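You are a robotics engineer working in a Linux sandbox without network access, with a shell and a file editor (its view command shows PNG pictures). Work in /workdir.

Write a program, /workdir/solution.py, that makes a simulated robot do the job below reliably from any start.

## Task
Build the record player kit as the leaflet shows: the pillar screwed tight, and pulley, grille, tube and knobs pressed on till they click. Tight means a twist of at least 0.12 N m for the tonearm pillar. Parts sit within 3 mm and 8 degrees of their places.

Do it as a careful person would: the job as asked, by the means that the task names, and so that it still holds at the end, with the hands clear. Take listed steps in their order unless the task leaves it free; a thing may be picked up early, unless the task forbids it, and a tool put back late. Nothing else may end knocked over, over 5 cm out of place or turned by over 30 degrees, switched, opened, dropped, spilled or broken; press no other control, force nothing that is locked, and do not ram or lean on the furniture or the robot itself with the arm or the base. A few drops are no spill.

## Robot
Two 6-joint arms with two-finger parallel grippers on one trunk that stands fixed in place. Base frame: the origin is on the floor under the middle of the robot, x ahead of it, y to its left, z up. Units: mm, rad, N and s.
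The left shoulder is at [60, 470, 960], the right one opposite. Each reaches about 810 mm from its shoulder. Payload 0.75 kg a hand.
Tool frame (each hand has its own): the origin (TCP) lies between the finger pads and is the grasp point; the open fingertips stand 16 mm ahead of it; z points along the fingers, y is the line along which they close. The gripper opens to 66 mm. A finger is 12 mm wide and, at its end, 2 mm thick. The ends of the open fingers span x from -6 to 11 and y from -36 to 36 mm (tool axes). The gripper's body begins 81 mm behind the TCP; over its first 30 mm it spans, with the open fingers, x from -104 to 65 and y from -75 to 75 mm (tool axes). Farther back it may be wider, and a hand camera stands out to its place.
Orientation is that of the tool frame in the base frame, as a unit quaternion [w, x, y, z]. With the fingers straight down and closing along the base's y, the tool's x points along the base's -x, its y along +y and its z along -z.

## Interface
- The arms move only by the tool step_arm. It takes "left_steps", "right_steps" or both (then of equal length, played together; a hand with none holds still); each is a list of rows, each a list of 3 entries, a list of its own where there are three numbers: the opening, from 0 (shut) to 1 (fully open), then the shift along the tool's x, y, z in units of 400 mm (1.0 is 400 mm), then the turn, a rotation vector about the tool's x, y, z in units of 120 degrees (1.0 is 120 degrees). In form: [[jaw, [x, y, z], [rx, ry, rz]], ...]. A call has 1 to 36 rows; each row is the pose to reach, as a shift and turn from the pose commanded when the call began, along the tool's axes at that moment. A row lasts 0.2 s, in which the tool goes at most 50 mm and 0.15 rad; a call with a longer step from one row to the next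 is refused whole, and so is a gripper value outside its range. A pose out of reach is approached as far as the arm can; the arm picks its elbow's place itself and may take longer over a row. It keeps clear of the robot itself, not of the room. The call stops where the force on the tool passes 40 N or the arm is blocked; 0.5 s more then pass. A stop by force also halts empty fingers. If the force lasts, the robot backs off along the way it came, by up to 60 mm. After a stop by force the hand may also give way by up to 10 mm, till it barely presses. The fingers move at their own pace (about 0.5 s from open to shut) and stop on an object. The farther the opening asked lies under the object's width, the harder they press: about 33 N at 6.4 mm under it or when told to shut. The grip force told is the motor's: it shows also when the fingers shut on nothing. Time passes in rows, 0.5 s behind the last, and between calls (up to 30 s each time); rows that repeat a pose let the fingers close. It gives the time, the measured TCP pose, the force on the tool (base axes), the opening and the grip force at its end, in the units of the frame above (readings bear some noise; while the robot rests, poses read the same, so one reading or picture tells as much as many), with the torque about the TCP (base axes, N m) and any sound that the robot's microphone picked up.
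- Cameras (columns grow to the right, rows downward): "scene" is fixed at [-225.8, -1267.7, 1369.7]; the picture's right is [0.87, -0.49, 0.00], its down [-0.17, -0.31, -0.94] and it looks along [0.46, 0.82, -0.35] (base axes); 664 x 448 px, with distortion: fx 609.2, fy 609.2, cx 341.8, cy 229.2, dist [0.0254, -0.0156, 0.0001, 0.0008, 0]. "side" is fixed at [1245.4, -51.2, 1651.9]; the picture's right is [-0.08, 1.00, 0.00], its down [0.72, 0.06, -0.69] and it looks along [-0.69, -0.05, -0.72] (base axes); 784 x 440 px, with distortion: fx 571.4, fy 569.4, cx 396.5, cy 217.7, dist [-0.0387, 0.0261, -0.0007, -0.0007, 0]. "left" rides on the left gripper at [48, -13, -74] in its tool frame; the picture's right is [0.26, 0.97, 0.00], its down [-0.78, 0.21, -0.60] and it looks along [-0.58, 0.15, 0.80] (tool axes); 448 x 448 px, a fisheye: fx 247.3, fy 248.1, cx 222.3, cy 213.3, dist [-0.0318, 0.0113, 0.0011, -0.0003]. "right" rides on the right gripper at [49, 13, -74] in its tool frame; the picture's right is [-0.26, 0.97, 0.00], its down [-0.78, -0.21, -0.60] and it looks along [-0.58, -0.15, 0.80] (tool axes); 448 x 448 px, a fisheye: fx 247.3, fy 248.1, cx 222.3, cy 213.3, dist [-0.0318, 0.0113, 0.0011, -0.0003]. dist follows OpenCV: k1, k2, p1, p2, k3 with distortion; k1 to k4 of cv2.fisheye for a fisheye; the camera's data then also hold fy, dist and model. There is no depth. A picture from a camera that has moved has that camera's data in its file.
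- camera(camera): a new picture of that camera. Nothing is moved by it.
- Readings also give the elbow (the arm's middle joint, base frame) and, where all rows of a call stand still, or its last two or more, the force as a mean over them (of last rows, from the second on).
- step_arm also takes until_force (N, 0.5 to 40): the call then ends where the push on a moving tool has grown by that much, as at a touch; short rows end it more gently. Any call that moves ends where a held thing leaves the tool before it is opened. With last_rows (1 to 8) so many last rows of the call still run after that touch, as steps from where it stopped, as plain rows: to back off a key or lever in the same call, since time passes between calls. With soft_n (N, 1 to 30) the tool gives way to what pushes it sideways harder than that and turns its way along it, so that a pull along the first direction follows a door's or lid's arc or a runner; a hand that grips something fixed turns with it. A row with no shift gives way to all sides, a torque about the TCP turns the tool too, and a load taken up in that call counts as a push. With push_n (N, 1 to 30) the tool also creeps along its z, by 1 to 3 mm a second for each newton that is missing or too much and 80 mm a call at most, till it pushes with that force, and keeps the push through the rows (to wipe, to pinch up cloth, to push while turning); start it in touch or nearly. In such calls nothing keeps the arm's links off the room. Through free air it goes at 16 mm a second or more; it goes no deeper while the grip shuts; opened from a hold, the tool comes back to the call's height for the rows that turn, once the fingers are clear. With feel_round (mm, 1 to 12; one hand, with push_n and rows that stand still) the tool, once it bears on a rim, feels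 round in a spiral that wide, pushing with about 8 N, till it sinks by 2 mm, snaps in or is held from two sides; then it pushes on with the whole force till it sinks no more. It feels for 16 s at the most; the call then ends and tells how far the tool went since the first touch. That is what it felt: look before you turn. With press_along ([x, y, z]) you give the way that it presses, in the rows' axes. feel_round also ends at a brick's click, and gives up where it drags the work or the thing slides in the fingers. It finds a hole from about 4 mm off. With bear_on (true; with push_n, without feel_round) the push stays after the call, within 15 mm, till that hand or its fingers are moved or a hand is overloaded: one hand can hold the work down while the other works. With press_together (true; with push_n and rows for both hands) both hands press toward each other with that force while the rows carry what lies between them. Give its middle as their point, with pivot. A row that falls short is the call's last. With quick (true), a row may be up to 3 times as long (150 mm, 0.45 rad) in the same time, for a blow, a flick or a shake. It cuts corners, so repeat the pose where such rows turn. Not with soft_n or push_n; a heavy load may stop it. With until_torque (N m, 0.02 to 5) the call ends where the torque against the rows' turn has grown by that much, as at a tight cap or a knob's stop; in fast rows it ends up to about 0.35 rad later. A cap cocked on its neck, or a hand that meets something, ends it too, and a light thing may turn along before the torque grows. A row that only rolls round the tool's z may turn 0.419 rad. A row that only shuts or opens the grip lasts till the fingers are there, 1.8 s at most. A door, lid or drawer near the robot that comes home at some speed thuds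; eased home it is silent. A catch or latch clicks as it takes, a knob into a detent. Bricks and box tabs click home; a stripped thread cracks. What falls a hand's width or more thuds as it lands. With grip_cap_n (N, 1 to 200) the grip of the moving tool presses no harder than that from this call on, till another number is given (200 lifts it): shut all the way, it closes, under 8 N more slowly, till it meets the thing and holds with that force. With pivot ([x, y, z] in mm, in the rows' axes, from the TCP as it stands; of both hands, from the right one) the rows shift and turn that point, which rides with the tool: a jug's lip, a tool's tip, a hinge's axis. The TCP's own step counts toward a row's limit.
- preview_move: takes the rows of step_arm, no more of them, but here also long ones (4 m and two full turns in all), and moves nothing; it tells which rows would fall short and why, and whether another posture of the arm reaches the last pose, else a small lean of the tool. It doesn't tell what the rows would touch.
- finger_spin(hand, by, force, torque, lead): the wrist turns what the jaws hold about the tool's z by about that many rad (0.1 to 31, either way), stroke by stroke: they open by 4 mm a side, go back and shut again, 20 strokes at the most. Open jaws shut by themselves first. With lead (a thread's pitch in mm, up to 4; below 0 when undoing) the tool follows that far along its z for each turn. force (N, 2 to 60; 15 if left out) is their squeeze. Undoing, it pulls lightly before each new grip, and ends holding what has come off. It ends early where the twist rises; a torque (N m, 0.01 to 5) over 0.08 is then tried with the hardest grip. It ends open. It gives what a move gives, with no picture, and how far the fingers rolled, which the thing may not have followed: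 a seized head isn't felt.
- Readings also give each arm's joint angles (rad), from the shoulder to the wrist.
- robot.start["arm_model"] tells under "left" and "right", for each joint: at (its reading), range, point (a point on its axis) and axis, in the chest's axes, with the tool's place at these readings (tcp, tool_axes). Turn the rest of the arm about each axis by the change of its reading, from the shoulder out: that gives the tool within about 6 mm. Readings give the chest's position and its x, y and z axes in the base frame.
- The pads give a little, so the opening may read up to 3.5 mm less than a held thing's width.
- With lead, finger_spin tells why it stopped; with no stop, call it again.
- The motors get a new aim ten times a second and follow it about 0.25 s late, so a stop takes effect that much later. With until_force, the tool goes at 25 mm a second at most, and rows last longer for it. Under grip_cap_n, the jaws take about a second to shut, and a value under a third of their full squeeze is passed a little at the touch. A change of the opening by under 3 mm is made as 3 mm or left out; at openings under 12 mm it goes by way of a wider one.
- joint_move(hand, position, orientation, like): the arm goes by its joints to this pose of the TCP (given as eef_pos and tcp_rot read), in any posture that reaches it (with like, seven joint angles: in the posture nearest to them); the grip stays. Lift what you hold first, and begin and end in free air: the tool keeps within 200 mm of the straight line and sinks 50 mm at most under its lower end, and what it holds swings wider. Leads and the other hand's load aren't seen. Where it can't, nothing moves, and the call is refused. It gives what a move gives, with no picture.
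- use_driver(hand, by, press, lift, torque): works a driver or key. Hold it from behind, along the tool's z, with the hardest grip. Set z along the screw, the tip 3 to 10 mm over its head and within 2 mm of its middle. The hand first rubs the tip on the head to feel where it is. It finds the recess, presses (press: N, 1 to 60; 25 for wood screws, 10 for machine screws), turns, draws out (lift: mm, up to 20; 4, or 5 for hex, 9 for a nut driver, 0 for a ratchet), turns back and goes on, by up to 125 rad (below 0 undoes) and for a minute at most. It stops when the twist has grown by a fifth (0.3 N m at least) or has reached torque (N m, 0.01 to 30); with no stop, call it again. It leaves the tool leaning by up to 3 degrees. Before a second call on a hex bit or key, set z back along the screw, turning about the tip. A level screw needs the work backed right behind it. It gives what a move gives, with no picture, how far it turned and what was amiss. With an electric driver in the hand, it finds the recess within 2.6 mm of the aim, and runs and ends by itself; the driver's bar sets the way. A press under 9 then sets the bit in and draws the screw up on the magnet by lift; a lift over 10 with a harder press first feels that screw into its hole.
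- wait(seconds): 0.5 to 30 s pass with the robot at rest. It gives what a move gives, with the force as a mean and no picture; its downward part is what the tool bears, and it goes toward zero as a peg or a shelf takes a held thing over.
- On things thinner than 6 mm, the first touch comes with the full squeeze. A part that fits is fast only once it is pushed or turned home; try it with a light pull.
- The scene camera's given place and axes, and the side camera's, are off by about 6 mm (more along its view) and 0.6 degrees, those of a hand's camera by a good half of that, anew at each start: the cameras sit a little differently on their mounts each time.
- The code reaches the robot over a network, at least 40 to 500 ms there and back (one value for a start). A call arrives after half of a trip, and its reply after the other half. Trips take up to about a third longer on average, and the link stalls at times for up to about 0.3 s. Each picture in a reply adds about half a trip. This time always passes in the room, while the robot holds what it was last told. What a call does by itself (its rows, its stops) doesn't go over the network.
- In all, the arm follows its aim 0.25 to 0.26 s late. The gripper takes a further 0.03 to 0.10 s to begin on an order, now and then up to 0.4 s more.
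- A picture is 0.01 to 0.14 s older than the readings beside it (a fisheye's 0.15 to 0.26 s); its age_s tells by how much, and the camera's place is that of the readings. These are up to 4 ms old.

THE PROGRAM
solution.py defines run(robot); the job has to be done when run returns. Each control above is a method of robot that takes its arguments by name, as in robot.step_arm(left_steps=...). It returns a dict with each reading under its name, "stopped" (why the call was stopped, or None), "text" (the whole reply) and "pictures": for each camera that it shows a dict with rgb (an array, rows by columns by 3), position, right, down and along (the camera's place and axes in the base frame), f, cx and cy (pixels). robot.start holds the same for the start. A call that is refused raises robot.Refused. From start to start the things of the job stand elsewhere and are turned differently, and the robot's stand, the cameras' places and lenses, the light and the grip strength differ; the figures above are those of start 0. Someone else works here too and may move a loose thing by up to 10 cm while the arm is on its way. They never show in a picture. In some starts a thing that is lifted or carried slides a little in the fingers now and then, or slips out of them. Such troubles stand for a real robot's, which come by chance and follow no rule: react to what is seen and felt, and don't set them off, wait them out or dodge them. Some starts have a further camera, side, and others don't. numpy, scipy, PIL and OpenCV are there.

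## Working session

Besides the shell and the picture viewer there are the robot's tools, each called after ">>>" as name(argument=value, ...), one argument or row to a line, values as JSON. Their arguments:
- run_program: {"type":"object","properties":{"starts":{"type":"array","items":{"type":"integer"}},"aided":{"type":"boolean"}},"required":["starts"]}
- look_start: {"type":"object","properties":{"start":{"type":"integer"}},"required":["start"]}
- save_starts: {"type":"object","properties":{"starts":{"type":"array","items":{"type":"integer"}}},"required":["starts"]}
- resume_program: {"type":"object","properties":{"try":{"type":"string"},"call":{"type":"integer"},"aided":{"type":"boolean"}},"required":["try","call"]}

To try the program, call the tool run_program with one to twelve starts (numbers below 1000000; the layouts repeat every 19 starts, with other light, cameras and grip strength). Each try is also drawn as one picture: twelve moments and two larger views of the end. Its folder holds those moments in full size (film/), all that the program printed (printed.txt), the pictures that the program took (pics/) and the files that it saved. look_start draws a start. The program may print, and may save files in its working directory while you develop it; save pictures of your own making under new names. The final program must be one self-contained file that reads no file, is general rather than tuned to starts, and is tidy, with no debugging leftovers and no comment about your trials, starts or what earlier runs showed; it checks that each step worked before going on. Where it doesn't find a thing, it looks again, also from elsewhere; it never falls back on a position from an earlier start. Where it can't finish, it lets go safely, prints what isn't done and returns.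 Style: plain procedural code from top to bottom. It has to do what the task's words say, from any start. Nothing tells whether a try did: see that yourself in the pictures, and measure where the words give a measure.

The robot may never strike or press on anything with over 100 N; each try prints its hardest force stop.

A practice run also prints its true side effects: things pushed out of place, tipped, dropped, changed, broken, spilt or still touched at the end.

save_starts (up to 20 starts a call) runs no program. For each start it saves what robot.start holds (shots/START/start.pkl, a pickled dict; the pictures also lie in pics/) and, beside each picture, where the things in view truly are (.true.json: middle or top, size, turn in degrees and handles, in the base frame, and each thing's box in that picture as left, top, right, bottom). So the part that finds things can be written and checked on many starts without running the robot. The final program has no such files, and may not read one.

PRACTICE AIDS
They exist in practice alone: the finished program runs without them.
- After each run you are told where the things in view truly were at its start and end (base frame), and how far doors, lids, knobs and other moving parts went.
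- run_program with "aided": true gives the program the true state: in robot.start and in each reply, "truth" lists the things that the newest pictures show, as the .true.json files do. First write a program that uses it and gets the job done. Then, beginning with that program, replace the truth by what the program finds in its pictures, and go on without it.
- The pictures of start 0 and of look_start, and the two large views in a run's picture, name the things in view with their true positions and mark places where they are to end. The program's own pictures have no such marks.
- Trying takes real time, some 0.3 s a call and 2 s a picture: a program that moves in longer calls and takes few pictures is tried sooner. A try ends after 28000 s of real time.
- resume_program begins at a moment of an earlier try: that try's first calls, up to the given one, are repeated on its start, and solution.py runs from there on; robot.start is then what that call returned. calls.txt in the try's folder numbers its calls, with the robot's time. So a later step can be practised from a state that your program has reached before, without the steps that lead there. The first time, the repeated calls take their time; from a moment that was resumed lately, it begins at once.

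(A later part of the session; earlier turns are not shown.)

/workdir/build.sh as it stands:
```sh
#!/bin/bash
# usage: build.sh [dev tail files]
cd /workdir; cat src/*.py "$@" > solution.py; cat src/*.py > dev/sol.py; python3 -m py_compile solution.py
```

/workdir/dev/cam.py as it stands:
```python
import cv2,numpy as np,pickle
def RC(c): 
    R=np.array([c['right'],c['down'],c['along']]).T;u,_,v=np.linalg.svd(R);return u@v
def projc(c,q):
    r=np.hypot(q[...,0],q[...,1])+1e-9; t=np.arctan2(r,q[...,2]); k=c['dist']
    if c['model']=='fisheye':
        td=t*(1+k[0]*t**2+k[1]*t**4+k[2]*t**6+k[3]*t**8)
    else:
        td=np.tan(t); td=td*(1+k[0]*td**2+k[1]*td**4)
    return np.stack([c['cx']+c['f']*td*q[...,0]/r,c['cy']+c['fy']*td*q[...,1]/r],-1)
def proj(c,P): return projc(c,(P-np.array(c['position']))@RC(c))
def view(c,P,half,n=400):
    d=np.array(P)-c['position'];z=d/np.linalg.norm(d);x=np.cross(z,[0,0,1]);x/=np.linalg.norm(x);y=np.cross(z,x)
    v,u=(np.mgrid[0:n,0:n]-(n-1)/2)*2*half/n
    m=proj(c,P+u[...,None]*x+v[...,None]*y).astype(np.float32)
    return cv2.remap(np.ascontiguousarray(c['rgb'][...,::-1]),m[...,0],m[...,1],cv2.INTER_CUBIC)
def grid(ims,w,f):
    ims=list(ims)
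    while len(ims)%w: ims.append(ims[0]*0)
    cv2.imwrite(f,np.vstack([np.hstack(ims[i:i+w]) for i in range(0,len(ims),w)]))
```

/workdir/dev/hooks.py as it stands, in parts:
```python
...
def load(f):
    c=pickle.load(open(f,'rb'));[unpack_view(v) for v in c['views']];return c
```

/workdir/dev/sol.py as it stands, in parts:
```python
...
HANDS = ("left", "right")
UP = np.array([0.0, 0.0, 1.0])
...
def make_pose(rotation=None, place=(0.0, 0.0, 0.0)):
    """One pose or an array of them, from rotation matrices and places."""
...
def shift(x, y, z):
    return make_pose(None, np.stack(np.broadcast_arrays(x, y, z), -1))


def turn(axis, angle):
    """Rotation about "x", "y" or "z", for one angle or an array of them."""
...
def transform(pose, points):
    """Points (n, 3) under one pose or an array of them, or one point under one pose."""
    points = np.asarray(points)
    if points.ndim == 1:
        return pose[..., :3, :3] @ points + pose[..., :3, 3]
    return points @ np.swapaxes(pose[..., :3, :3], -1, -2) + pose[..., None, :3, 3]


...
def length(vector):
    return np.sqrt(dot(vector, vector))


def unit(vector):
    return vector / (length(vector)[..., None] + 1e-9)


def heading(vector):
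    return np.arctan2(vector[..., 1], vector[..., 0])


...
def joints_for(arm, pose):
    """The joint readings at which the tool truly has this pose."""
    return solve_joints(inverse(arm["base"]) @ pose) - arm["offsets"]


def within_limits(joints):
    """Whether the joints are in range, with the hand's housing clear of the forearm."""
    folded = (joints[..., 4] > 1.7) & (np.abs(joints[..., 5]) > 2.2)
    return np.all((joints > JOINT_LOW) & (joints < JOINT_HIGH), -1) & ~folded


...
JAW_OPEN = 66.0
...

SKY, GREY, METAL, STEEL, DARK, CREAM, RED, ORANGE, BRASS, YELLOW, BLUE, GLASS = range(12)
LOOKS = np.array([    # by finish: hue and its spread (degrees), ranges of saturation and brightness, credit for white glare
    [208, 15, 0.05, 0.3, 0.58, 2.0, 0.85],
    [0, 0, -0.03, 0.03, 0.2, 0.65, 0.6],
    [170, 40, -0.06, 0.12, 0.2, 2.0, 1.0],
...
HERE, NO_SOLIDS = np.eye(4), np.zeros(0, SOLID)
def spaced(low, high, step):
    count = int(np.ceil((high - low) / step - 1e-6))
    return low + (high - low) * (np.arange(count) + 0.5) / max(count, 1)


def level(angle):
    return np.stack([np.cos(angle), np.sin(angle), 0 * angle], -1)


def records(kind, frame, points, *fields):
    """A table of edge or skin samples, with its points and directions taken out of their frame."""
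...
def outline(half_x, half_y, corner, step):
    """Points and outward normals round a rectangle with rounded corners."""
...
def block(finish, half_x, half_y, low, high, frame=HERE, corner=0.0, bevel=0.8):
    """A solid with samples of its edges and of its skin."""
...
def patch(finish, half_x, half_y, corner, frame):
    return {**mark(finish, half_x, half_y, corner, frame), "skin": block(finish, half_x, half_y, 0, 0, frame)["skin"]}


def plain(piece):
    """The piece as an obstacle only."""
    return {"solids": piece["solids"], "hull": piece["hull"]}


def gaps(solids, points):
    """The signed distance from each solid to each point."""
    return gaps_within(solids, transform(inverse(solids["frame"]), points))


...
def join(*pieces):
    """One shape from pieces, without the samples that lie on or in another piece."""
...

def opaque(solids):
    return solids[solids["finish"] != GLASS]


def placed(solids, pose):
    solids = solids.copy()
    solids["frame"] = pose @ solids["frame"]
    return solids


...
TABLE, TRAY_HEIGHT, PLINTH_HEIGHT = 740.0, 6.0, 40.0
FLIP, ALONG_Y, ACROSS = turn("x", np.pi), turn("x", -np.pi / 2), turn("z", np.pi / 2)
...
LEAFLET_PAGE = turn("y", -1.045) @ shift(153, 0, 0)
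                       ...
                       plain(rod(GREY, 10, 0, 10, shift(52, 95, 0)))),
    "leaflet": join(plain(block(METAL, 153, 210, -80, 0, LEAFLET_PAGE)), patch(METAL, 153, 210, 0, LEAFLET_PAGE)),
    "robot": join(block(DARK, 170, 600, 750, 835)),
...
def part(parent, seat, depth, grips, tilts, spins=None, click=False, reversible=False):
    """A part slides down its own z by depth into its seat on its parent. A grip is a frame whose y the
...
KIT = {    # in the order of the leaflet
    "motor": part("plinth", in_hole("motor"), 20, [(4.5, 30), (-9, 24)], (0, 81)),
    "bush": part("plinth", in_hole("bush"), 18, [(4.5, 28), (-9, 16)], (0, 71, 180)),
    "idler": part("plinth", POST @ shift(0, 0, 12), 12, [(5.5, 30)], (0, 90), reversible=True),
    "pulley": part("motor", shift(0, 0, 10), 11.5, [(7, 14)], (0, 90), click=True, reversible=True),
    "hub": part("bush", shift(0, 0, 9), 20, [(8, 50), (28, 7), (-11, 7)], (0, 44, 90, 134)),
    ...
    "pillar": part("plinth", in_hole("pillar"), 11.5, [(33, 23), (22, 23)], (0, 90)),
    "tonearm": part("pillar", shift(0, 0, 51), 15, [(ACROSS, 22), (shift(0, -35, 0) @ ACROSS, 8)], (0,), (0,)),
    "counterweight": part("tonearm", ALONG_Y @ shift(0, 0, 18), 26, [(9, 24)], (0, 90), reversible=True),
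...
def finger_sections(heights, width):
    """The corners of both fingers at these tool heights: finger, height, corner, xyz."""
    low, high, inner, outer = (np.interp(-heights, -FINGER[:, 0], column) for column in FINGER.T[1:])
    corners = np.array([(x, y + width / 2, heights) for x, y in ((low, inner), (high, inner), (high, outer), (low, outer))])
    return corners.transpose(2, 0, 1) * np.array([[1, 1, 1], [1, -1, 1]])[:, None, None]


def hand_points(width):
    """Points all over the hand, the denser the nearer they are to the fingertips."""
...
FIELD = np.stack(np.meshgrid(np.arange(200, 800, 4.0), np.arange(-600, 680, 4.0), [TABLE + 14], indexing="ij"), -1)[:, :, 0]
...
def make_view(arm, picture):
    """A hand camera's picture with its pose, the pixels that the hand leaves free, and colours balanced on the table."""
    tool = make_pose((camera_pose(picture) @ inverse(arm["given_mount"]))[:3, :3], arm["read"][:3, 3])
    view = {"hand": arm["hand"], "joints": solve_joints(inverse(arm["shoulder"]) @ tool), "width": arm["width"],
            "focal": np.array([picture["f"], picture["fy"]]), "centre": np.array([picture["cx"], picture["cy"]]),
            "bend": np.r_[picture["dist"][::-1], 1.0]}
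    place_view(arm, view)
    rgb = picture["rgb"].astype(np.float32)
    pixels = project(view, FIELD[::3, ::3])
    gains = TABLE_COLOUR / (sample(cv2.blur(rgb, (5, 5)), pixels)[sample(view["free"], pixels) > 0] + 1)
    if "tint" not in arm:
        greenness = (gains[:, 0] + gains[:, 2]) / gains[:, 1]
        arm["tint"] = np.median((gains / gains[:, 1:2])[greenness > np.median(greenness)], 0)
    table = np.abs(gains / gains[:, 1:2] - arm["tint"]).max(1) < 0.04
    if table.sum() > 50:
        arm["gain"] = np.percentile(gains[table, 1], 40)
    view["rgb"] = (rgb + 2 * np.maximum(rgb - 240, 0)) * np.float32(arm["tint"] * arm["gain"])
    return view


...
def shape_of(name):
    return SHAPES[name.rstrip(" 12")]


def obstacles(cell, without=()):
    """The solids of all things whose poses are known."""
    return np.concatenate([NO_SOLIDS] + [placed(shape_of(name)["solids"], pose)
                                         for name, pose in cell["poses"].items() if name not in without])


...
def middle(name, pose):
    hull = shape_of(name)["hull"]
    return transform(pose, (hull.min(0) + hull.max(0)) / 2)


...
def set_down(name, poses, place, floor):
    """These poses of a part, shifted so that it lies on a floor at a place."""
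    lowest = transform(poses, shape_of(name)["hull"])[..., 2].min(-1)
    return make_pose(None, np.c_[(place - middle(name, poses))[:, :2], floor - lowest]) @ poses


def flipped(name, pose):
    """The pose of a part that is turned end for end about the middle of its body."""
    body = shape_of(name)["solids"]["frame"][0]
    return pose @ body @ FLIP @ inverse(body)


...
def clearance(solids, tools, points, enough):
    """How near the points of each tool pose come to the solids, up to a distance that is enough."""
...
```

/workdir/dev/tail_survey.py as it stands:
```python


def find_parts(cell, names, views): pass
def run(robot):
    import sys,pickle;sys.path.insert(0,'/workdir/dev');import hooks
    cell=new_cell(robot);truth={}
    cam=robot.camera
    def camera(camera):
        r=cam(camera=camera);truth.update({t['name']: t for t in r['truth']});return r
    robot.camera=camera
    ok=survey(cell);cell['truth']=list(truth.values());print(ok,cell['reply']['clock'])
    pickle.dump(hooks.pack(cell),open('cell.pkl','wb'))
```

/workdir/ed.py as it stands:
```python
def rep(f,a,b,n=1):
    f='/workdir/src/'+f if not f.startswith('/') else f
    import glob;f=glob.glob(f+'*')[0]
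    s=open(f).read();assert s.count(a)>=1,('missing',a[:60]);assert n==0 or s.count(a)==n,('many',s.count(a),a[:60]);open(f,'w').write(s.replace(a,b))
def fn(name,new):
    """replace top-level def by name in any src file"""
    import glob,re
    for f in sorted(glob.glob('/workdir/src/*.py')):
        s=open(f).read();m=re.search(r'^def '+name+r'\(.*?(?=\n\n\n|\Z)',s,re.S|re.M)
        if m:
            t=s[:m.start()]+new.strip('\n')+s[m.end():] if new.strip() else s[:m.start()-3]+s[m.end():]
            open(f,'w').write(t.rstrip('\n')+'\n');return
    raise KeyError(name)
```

View /workdir/v/a.png

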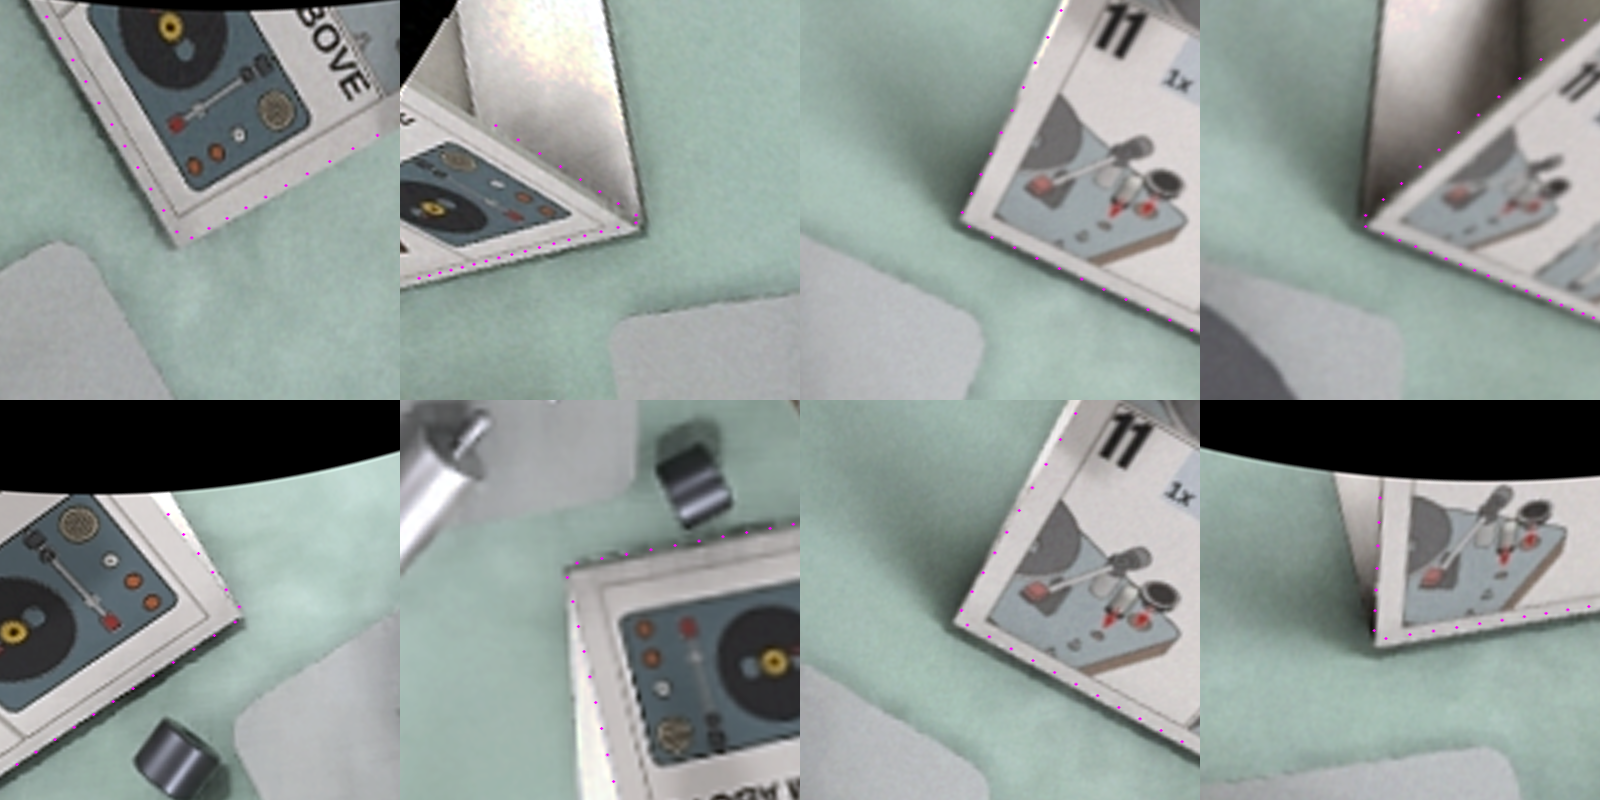

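```bash
cd /workdir && python3 - <<'E'
from ed import *
rep('20','SKY, GREY, METAL, STEEL, DARK, CREAM, RED, ORANGE, BRASS, YELLOW, BLUE, GLASS = range(12)','SKY, PAPER, GREY, METAL, STEEL, DARK, CREAM, RED, ORANGE, BRASS, YELLOW, BLUE, GLASS = range(13)')
rep('20','''    [0, 0, -0.03, 0.03,''','''    [0, 45, -0.01, 0.3, 0.2, 2.0, 1.0],
    [0, 0, -0.03, 0.03,''')
rep('25','join(plain(block(METAL, 153, 210, -80, 0, LEAFLET_PAGE)), patch(METAL, 153, 210, 0, LEAFLET_PAGE))','join(plain(block(PAPER, 156, 214, -80, 0, LEAFLET_PAGE)), patch(PAPER, 153, 211, 0, LEAFLET_PAGE))')
rep('30','greenness = (gains[:, 0] + gains[:, 2]) / gains[:, 1]','greenness = np.minimum(gains[:, 0], gains[:, 2]) / gains[:, 1]')
rep('20','''def opaque(solids):''','''def moved(shape, pose):
    tables = {key: records(shape[key].dtype, pose, *[shape[key][field] for field in shape[key].dtype.names]) for key in ("edges", "skin")}
    return {"solids": placed(shape["solids"], pose), "hull": transform(pose, shape["hull"]), **tables}


def opaque(solids):''')
rep('25','[(ACROSS, 22), (shift(0, -35, 0) @ ACROSS, 8)], (0,), (0,))','''[(shift(0, y, 0) @ turn("z", side * np.pi / 2), width)
                                                    for y, width in ((0, 22), (-35, 8)) for side in (1, -1)], (0,), (0,))''')
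E
cat > src/60_planning.py <<'E'


# ---------------------------------------------------------------- planning grasps

PINCH_X = 2.5                                            # where the middle of the pads lies in the tool's x
PINCH_DEPTHS = {7.0: 0.0, 11.5: 0.15, 14.0: 0.7}         # tool z at which a part may be pinched, and how poor that is
SPARE = 9.0                                              # by how much the fingers open beyond a part's width
STANDOFF = 45.0                                          # how far the tool stands back before it reaches for a part
REGRASP = 2.5                                            # what it costs to put a part down and take it anew
TOP_HEAVY = ("hub", "rest", "pillar", "tube")            # parts that don't stand upright on the table


def spins_of(name, seated=False):
    """The turns about its own axis that make no difference to a part."""
    count = 24 if KIT[name]["round"] or (seated and name == "platter") else 1 if name == "tonearm" else 2
    return turn("z", np.arange(count) * 2 * np.pi / count)


def levelled(name, pose):
    """The same pose of a round part, spun so that its y is level."""
    return pose @ turn("z", heading(pose[2, :2])) if KIT[name]["round"] else pose


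def holds_of(name):
    """The ways to hold a part: the tool's poses in its frame, the widths, and how poor each way is."""
    pitches, solids, found = turn("y", np.pi - np.radians(np.arange(-180, 180, 7.5))), shape_of(name)["solids"], []
    for (frame, width), (depth, cost) in itertools.product(KIT[name]["grips"], PINCH_DEPTHS.items()):
        holds = frame @ pitches @ shift(-PINCH_X, 0, -depth)
        if name == "platter":
            holds = holds[(holds[:, 2, 2] < -0.75) & (depth > 10)]
        else:
            holds = holds[clearance(solids, holds, hand_points(width + 2), 1) > 0]
        cost += 0.1 * (frame is not KIT[name]["grips"][0][0]) + 1.5 * (width < 10)
        found += [(hold, width, cost) for hold in holds]
    return map(np.array, zip(*found))


def awkwardness(cell, hand, tools, widths, without):
    """How awkward each tool pose is with the fingers round a width; infinite where it is out of reach or blocked."""
    arm, solids = cell[hand], obstacles(cell, without)
    floors, costs = solids["half"][:, 0] == 150, np.full(tools.shape[:-2], np.inf)
    for width in np.unique(widths):
        good = (tools[..., 2, 2] < -0.45) & (widths == width)
        for back in (0, STANDOFF):
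            good[good] = within_limits(joints_for(arm, tools[good] @ shift(0, 0, -back)))
        poses, joints = tools[good], joints_for(arm, tools[good])
        points = np.vstack([hand_points(min(width + SPARE, JAW_OPEN)), finger_sections(np.array([15.9, 8]), width).reshape(-1, 3)])
        above = np.minimum(clearance(solids[floors], poses, points, 2), transform(poses, points)[..., 2].min(1) - TABLE)
        room = np.minimum.reduce([clearance(solids[~floors], poses, points, 6), 3 * above,
                                  clearance(solids, poses, points[points[:, 2] < -50], 12) - 6])
        costs[good] = (np.where(room > -1, 3 * (1 - room / 6) ** 2, np.inf) + np.arccos(-poses[:, 2, 2].clip(-1, 1)) ** 2
                       + 2 * np.maximum(0.6 - joints[:, 2], 0) + np.maximum(0.6 - joints[:, 4], 0) + 0.005 * joints[:, 5] ** 4)
    return costs


def grasp_costs(cell, hand, name, pose, holds, widths):
    """The tool poses that take a part in each hold, by hold and spin, and their costs."""
    tools = levelled(name, pose) @ spins_of(name) @ holds[:, None]
    return tools, awkwardness(cell, hand, tools, widths[:, None], (name,))


def seat_of(cell, name):
    return cell["poses"][KIT[name]["parent"]] @ KIT[name]["seat"]


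def seating_costs(cell, hand, name, holds, widths):
    """The tool poses that seat a part in each hold, by hold and spin, and their costs. The camera should look
    down on the seat, and a loose part may drop the last bit of its way."""
    seat = seat_of(cell, name)
    seats = seat @ spins_of(name, seated=True)
    tools = (np.vstack([seats, flipped(name, seats)]) if KIT[name]["reversible"] else seats) @ holds[:, None]
    early = make_pose(None, seat[:3, 2] * (0.5 if KIT[name]["click"] else 3))
    slant = np.arccos(unit(tools[..., :3, :3] @ cell[hand]["mount"][:3, 3])[..., 2])
    return tools, awkwardness(cell, hand, early @ tools, widths[:, None], (name,)) + 2 * np.maximum(slant - 0.6, 0) ** 2


def staging_poses(cell, hand, name):
    """Poses in which a part may be put down on a free patch of the table, well within a hand's reach."""
    places = FIELD[::4, ::4].reshape(-1, 3)
    away = length((places - cell[hand]["shoulder"][:3, 3])[:, :2])
    on_top = np.abs(places[:, 1] - cell["poses"]["leaflet"][1, 3]) < 470
    worth = np.minimum(gaps(obstacles(cell, (name,)), places).min(0), 110) - np.abs(away - 430) / 4
    tilts = [tilt for tilt in KIT[name]["tilts"] if tilt > 0 or name not in TOP_HEAVY]
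    poses = [turn("z", yaw) @ turn("y", tilt) for tilt in tilts
             for yaw in spaced(0, 2 * np.pi, 0.8 if np.sin(tilt) > 0.1 or not KIT[name]["round"] else 7)]
    return set_down(name, np.array(poses), places[on_top][worth[on_top].argmax()], TABLE)


def plan_route(cell, name, holds, widths, poor):
    """For each hand the cost of getting a part from each hold to its seat, and the stops that may lie on the way.
    A stop is a pose on the table with the cost that is left from there."""
    left = {hand: seating_costs(cell, hand, name, holds, widths)[1].min(1) for hand in HANDS}
    poses = np.vstack([staging_poses(cell, hand, name) for hand in HANDS])
    grasps = {hand: np.array([grasp_costs(cell, hand, name, pose, holds, widths)[1].min(1) for pose in poses]) for hand in HANDS}
    for _ in range(3):
        onward = REGRASP + np.min([grasps[hand] + poor + left[hand] for hand in HANDS], (0, 2))
        left = {hand: np.minimum(left[hand], (grasps[hand] + onward[:, None]).min(0)) for hand in HANDS}
    return left, list(zip(poses, onward))


def plan_pick(cell, name):
    """The best way to take a part from where it lies, or None if there is no way."""
    holds, widths, poor = holds_of(name)
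    grasps = {hand: grasp_costs(cell, hand, name, cell["poses"][name], holds, widths) for hand in HANDS}
    left, stops = {hand: seating_costs(cell, hand, name, holds, widths)[1].min(1) for hand in HANDS}, []
    if min((grasps[hand][1].min(1) + poor + left[hand]).min() for hand in HANDS) > REGRASP + 1:
        left, stops = plan_route(cell, name, holds, widths, poor)
    costs = np.array([grasps[hand][1] + (poor + left[hand])[:, None] for hand in HANDS])
    side, hold, spin = np.unravel_index(costs.argmin(), costs.shape)
    if np.isfinite(costs.min()):
        return {"hand": HANDS[side], "tool": grasps[HANDS[side]][0][hold, spin], "hold": holds[hold], "width": widths[hold],
                "stops": stops, "cost": costs.min(), "pick": grasps[HANDS[side]][1][hold, spin], "left": left[HANDS[side]][hold]}
    return None


def plan_slide(cell):
    """Places through which to slide the plinth, so that the hands reach the seats of their parts from above."""
    plinth = cell["poses"]["plinth"]
    rim = np.vstack([outline(150, 110, 16, 8)[0] - drop * UP for drop in (5, 20, 36)])
    solids = obstacles(cell, ("plinth", *cell["fitted"]))
    seats = {"plinth": HERE}
    for name, kit in KIT.items():
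        seats[name] = seats[kit["parent"]] @ kit["seat"]
    goals = FIELD[15:80:3, 90:210:4].reshape(-1, 3) * [1, 1, 0] - plinth[:3, 3] * [1, 1, 0]
    strain = length(goals) / 10
    for name in KIT:
        hand = "left" if name in cell["poses"] and cell["poses"][name][1, 3] > plinth[1, 3] else "right"
        away = length((goals + (plinth @ seats[name])[:3, 3] - cell[hand]["shoulder"][:3, 3])[:, :2])
        strain += np.maximum(away - 530, 0) ** 2 * (0.1 if name == "pillar" else 0.01)
    least = min(clearance(solids, plinth[None], rim, 14)[0] - 2, 12)
    for goal, bend in itertools.product(goals[np.argsort(strain)], (0, 0.5, -0.2)):
        corners = np.array([0 * UP, goal * [0.5, bend / 2, 0], goal * [1, bend, 0], goal])
        path = make_pose(None, np.linspace(corners[:-1], corners[1:], 7).reshape(-1, 3)) @ plinth
        if clearance(solids, path[-1:], rim, 14)[0] > 12 and clearance(solids, path, rim, 14).min() > least:
            return make_pose(None, corners[1:]) @ plinth
    return []
E
./build.sh dev/tail_survey.py; cd dev; cat > t11.py <<'E'
# plan all picks offline
from dv import *
for s in map(int,sys.argv[1:]):
    cell=pickle.load(open(f'cell{s}.pkl','rb'));cell['views']=[];cell['poses']=P=pickle.load(open(f'found{s}.pkl','rb'));t0=time.time()
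    w=plan_slide(cell);o=['slide %s %.0fs'%(w[-1][:2,3].round() if len(w) else None,time.time()-t0)]
    if len(w): P['plinth']=w[-1]
    for n in KIT:
        if n in P:
            p=plan_pick(cell,n);d=min(length((middle(n,P[n])-cell[h]['shoulder'][:3,3])[:2]) for h in HANDS)
            if p is None: o.append('%s NONE(d%.0f t%.0f)'%(n.upper(),d,np.degrees(np.arccos(P[n][2,2]))))
            elif p['cost']>1.8: o.append('%s %.1f+%.1f p%.0f'%(n,p['pick'],p['left'],np.degrees(np.arccos(-p['hold'][2,2]))))
        else: o.append(n+'?')
        P[n]=seat_of(cell,n)
    print(s,'%.0fs'%(time.time()-t0),'; '.join(o),flush=True)
E
export OMP_NUM_THREADS=1; python3 t11.py 0 1 2 3 4 5 6 7 8 > /tmp/a & python3 t11.py 9 10 11 12 13 14 15 16 17 18; wait; cat /tmp/a
```

```text
9 11s slide [320.  64.] 0s; PILLAR NONE(d716 t92); TONEARM NONE(d586 t0); COUNTERWEIGHT NONE(d715 t89); cartridge 0.5+0.6 p30; TUBE NONE(d726 t92); speaker 0.6+3.9 p38; grille 0.1+5.5 p0; knob 1 0.0+5.1 p0; knob 2 0.0+5.1 p0
10 8s slide [356. -96.] 0s; bush 1.2+4.5 p120; platter 1.1+0.3 p15; PILLAR NONE(d690 t90); TUBE NONE(d702 t91)
11 11s slide [296.  48.] 0s; PULLEY NONE(d507 t2); hub 0.7+4.5 p128; PILLAR NONE(d675 t89); tube 0.7+4.5 p120
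12 6s slide [296. -16.] 0s; motor 1.3+0.0 p0; pillar 0.1+4.4 p105; counterweight 2.2+0.0 p90; tube 0.2+4.4 p90
13 9s slide [296. -48.] 0s; pillar 2.8+4.2 p83; CARTRIDGE NONE(d701 t74); TUBE NONE(d694 t92); speaker 0.2+3.7 p83
14 5s slide [296. -48.] 0s; tube 0.3+4.4 p105
15 7s slide [296.   0.] 0s; motor 0.1+4.1 p75; pulley 0.1+9.0 p75; pillar 0.5+1.1 p60; tube 0.4+4.4 p113
16 5s slide None 1s; motor 0.7+1.2 p60; idler 0.0+3.3 p0; pulley 1.1+6.1 p83; platter 1.2+0.3 p15; adapter 1.4+1.1 p45; pillar 0.4+1.1 p60; tonearm 0.6+0.5 p38; COUNTERWEIGHT NONE(d713 t88); tube 0.6+1.0 p52; speaker 1.1+0.8 p38; grille 0.3+1.9 p30
17 8s slide [296. -64.] 0s; motor 0.2+4.1 p75; pulley 0.5+1.5 p30; pillar 0.1+4.0 p90; CARTRIDGE NONE(d677 t73); tube 2.0+4.1 p97
18 5s slide [344. -16.] 0s; pulley 0.7+2.6 p8; cartridge 1.6+0.1 p15; tube 0.3+7.6 p68
0 8s slide [296.  48.] 0s; PULLEY NONE(d618 t0); pillar 0.2+4.6 p120; TUBE NONE(d697 t92); speaker 0.3+3.7 p83; knob 2 1.0+0.9 p38
1 5s slide [296. -64.] 0s; pulley 1.1+1.5 p30; TUBE NONE(d702 t91)
2 6s slide [344. -80.] 0s; pulley 0.7+2.1 p22; platter 0.8+0.3 p0; pillar 0.0+4.3 p83; counterweight?; tube 0.0+4.4 p90; speaker 0.2+2.8 p30; knob 1 0.7+1.9 p45
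3 11s slide [308. -48.] 0s; motor 0.9+0.4 p38; bush 1.2+4.6 p120; idler 1.5+0.2 p22; hub 1.0+3.3 p82; PILLAR NONE(d680 t89)
4 7s slide [356. -32.] 0s; bush 0.8+5.0 p128; pulley 0.2+2.7 p15; hub 0.8+1.0 p52; tube 0.7+5.3 p128
5 6s slide [296.  48.] 0s; PULLEY NONE(d689 t1); pillar 0.6+4.4 p112; tube 2.2+4.3 p90
6 12s slide [356. -16.] 0s; motor 0.0+4.1 p83; pulley 0.5+10.5 p112; hub 0.3+4.1 p113; TUBE NONE(d702 t92)
7 12s slide [344. -16.] 0s; idler 1.8+0.3 p30; pulley 1.0+2.2 p15; hub 0.2+4.1 p113; pillar 0.1+4.2 p97; cartridge 0.8+5.6 p120; tube 0.1+7.4 p97
8 7s slide [296.  96.] 0s; motor 0.4+2.2 p60; pulley 0.0+6.0 p0; PILLAR NONE(d721 t89); tonearm 1.9+1.9 p45; cartridge 0.6+0.6 p30; TUBE NONE(d740 t97)
```

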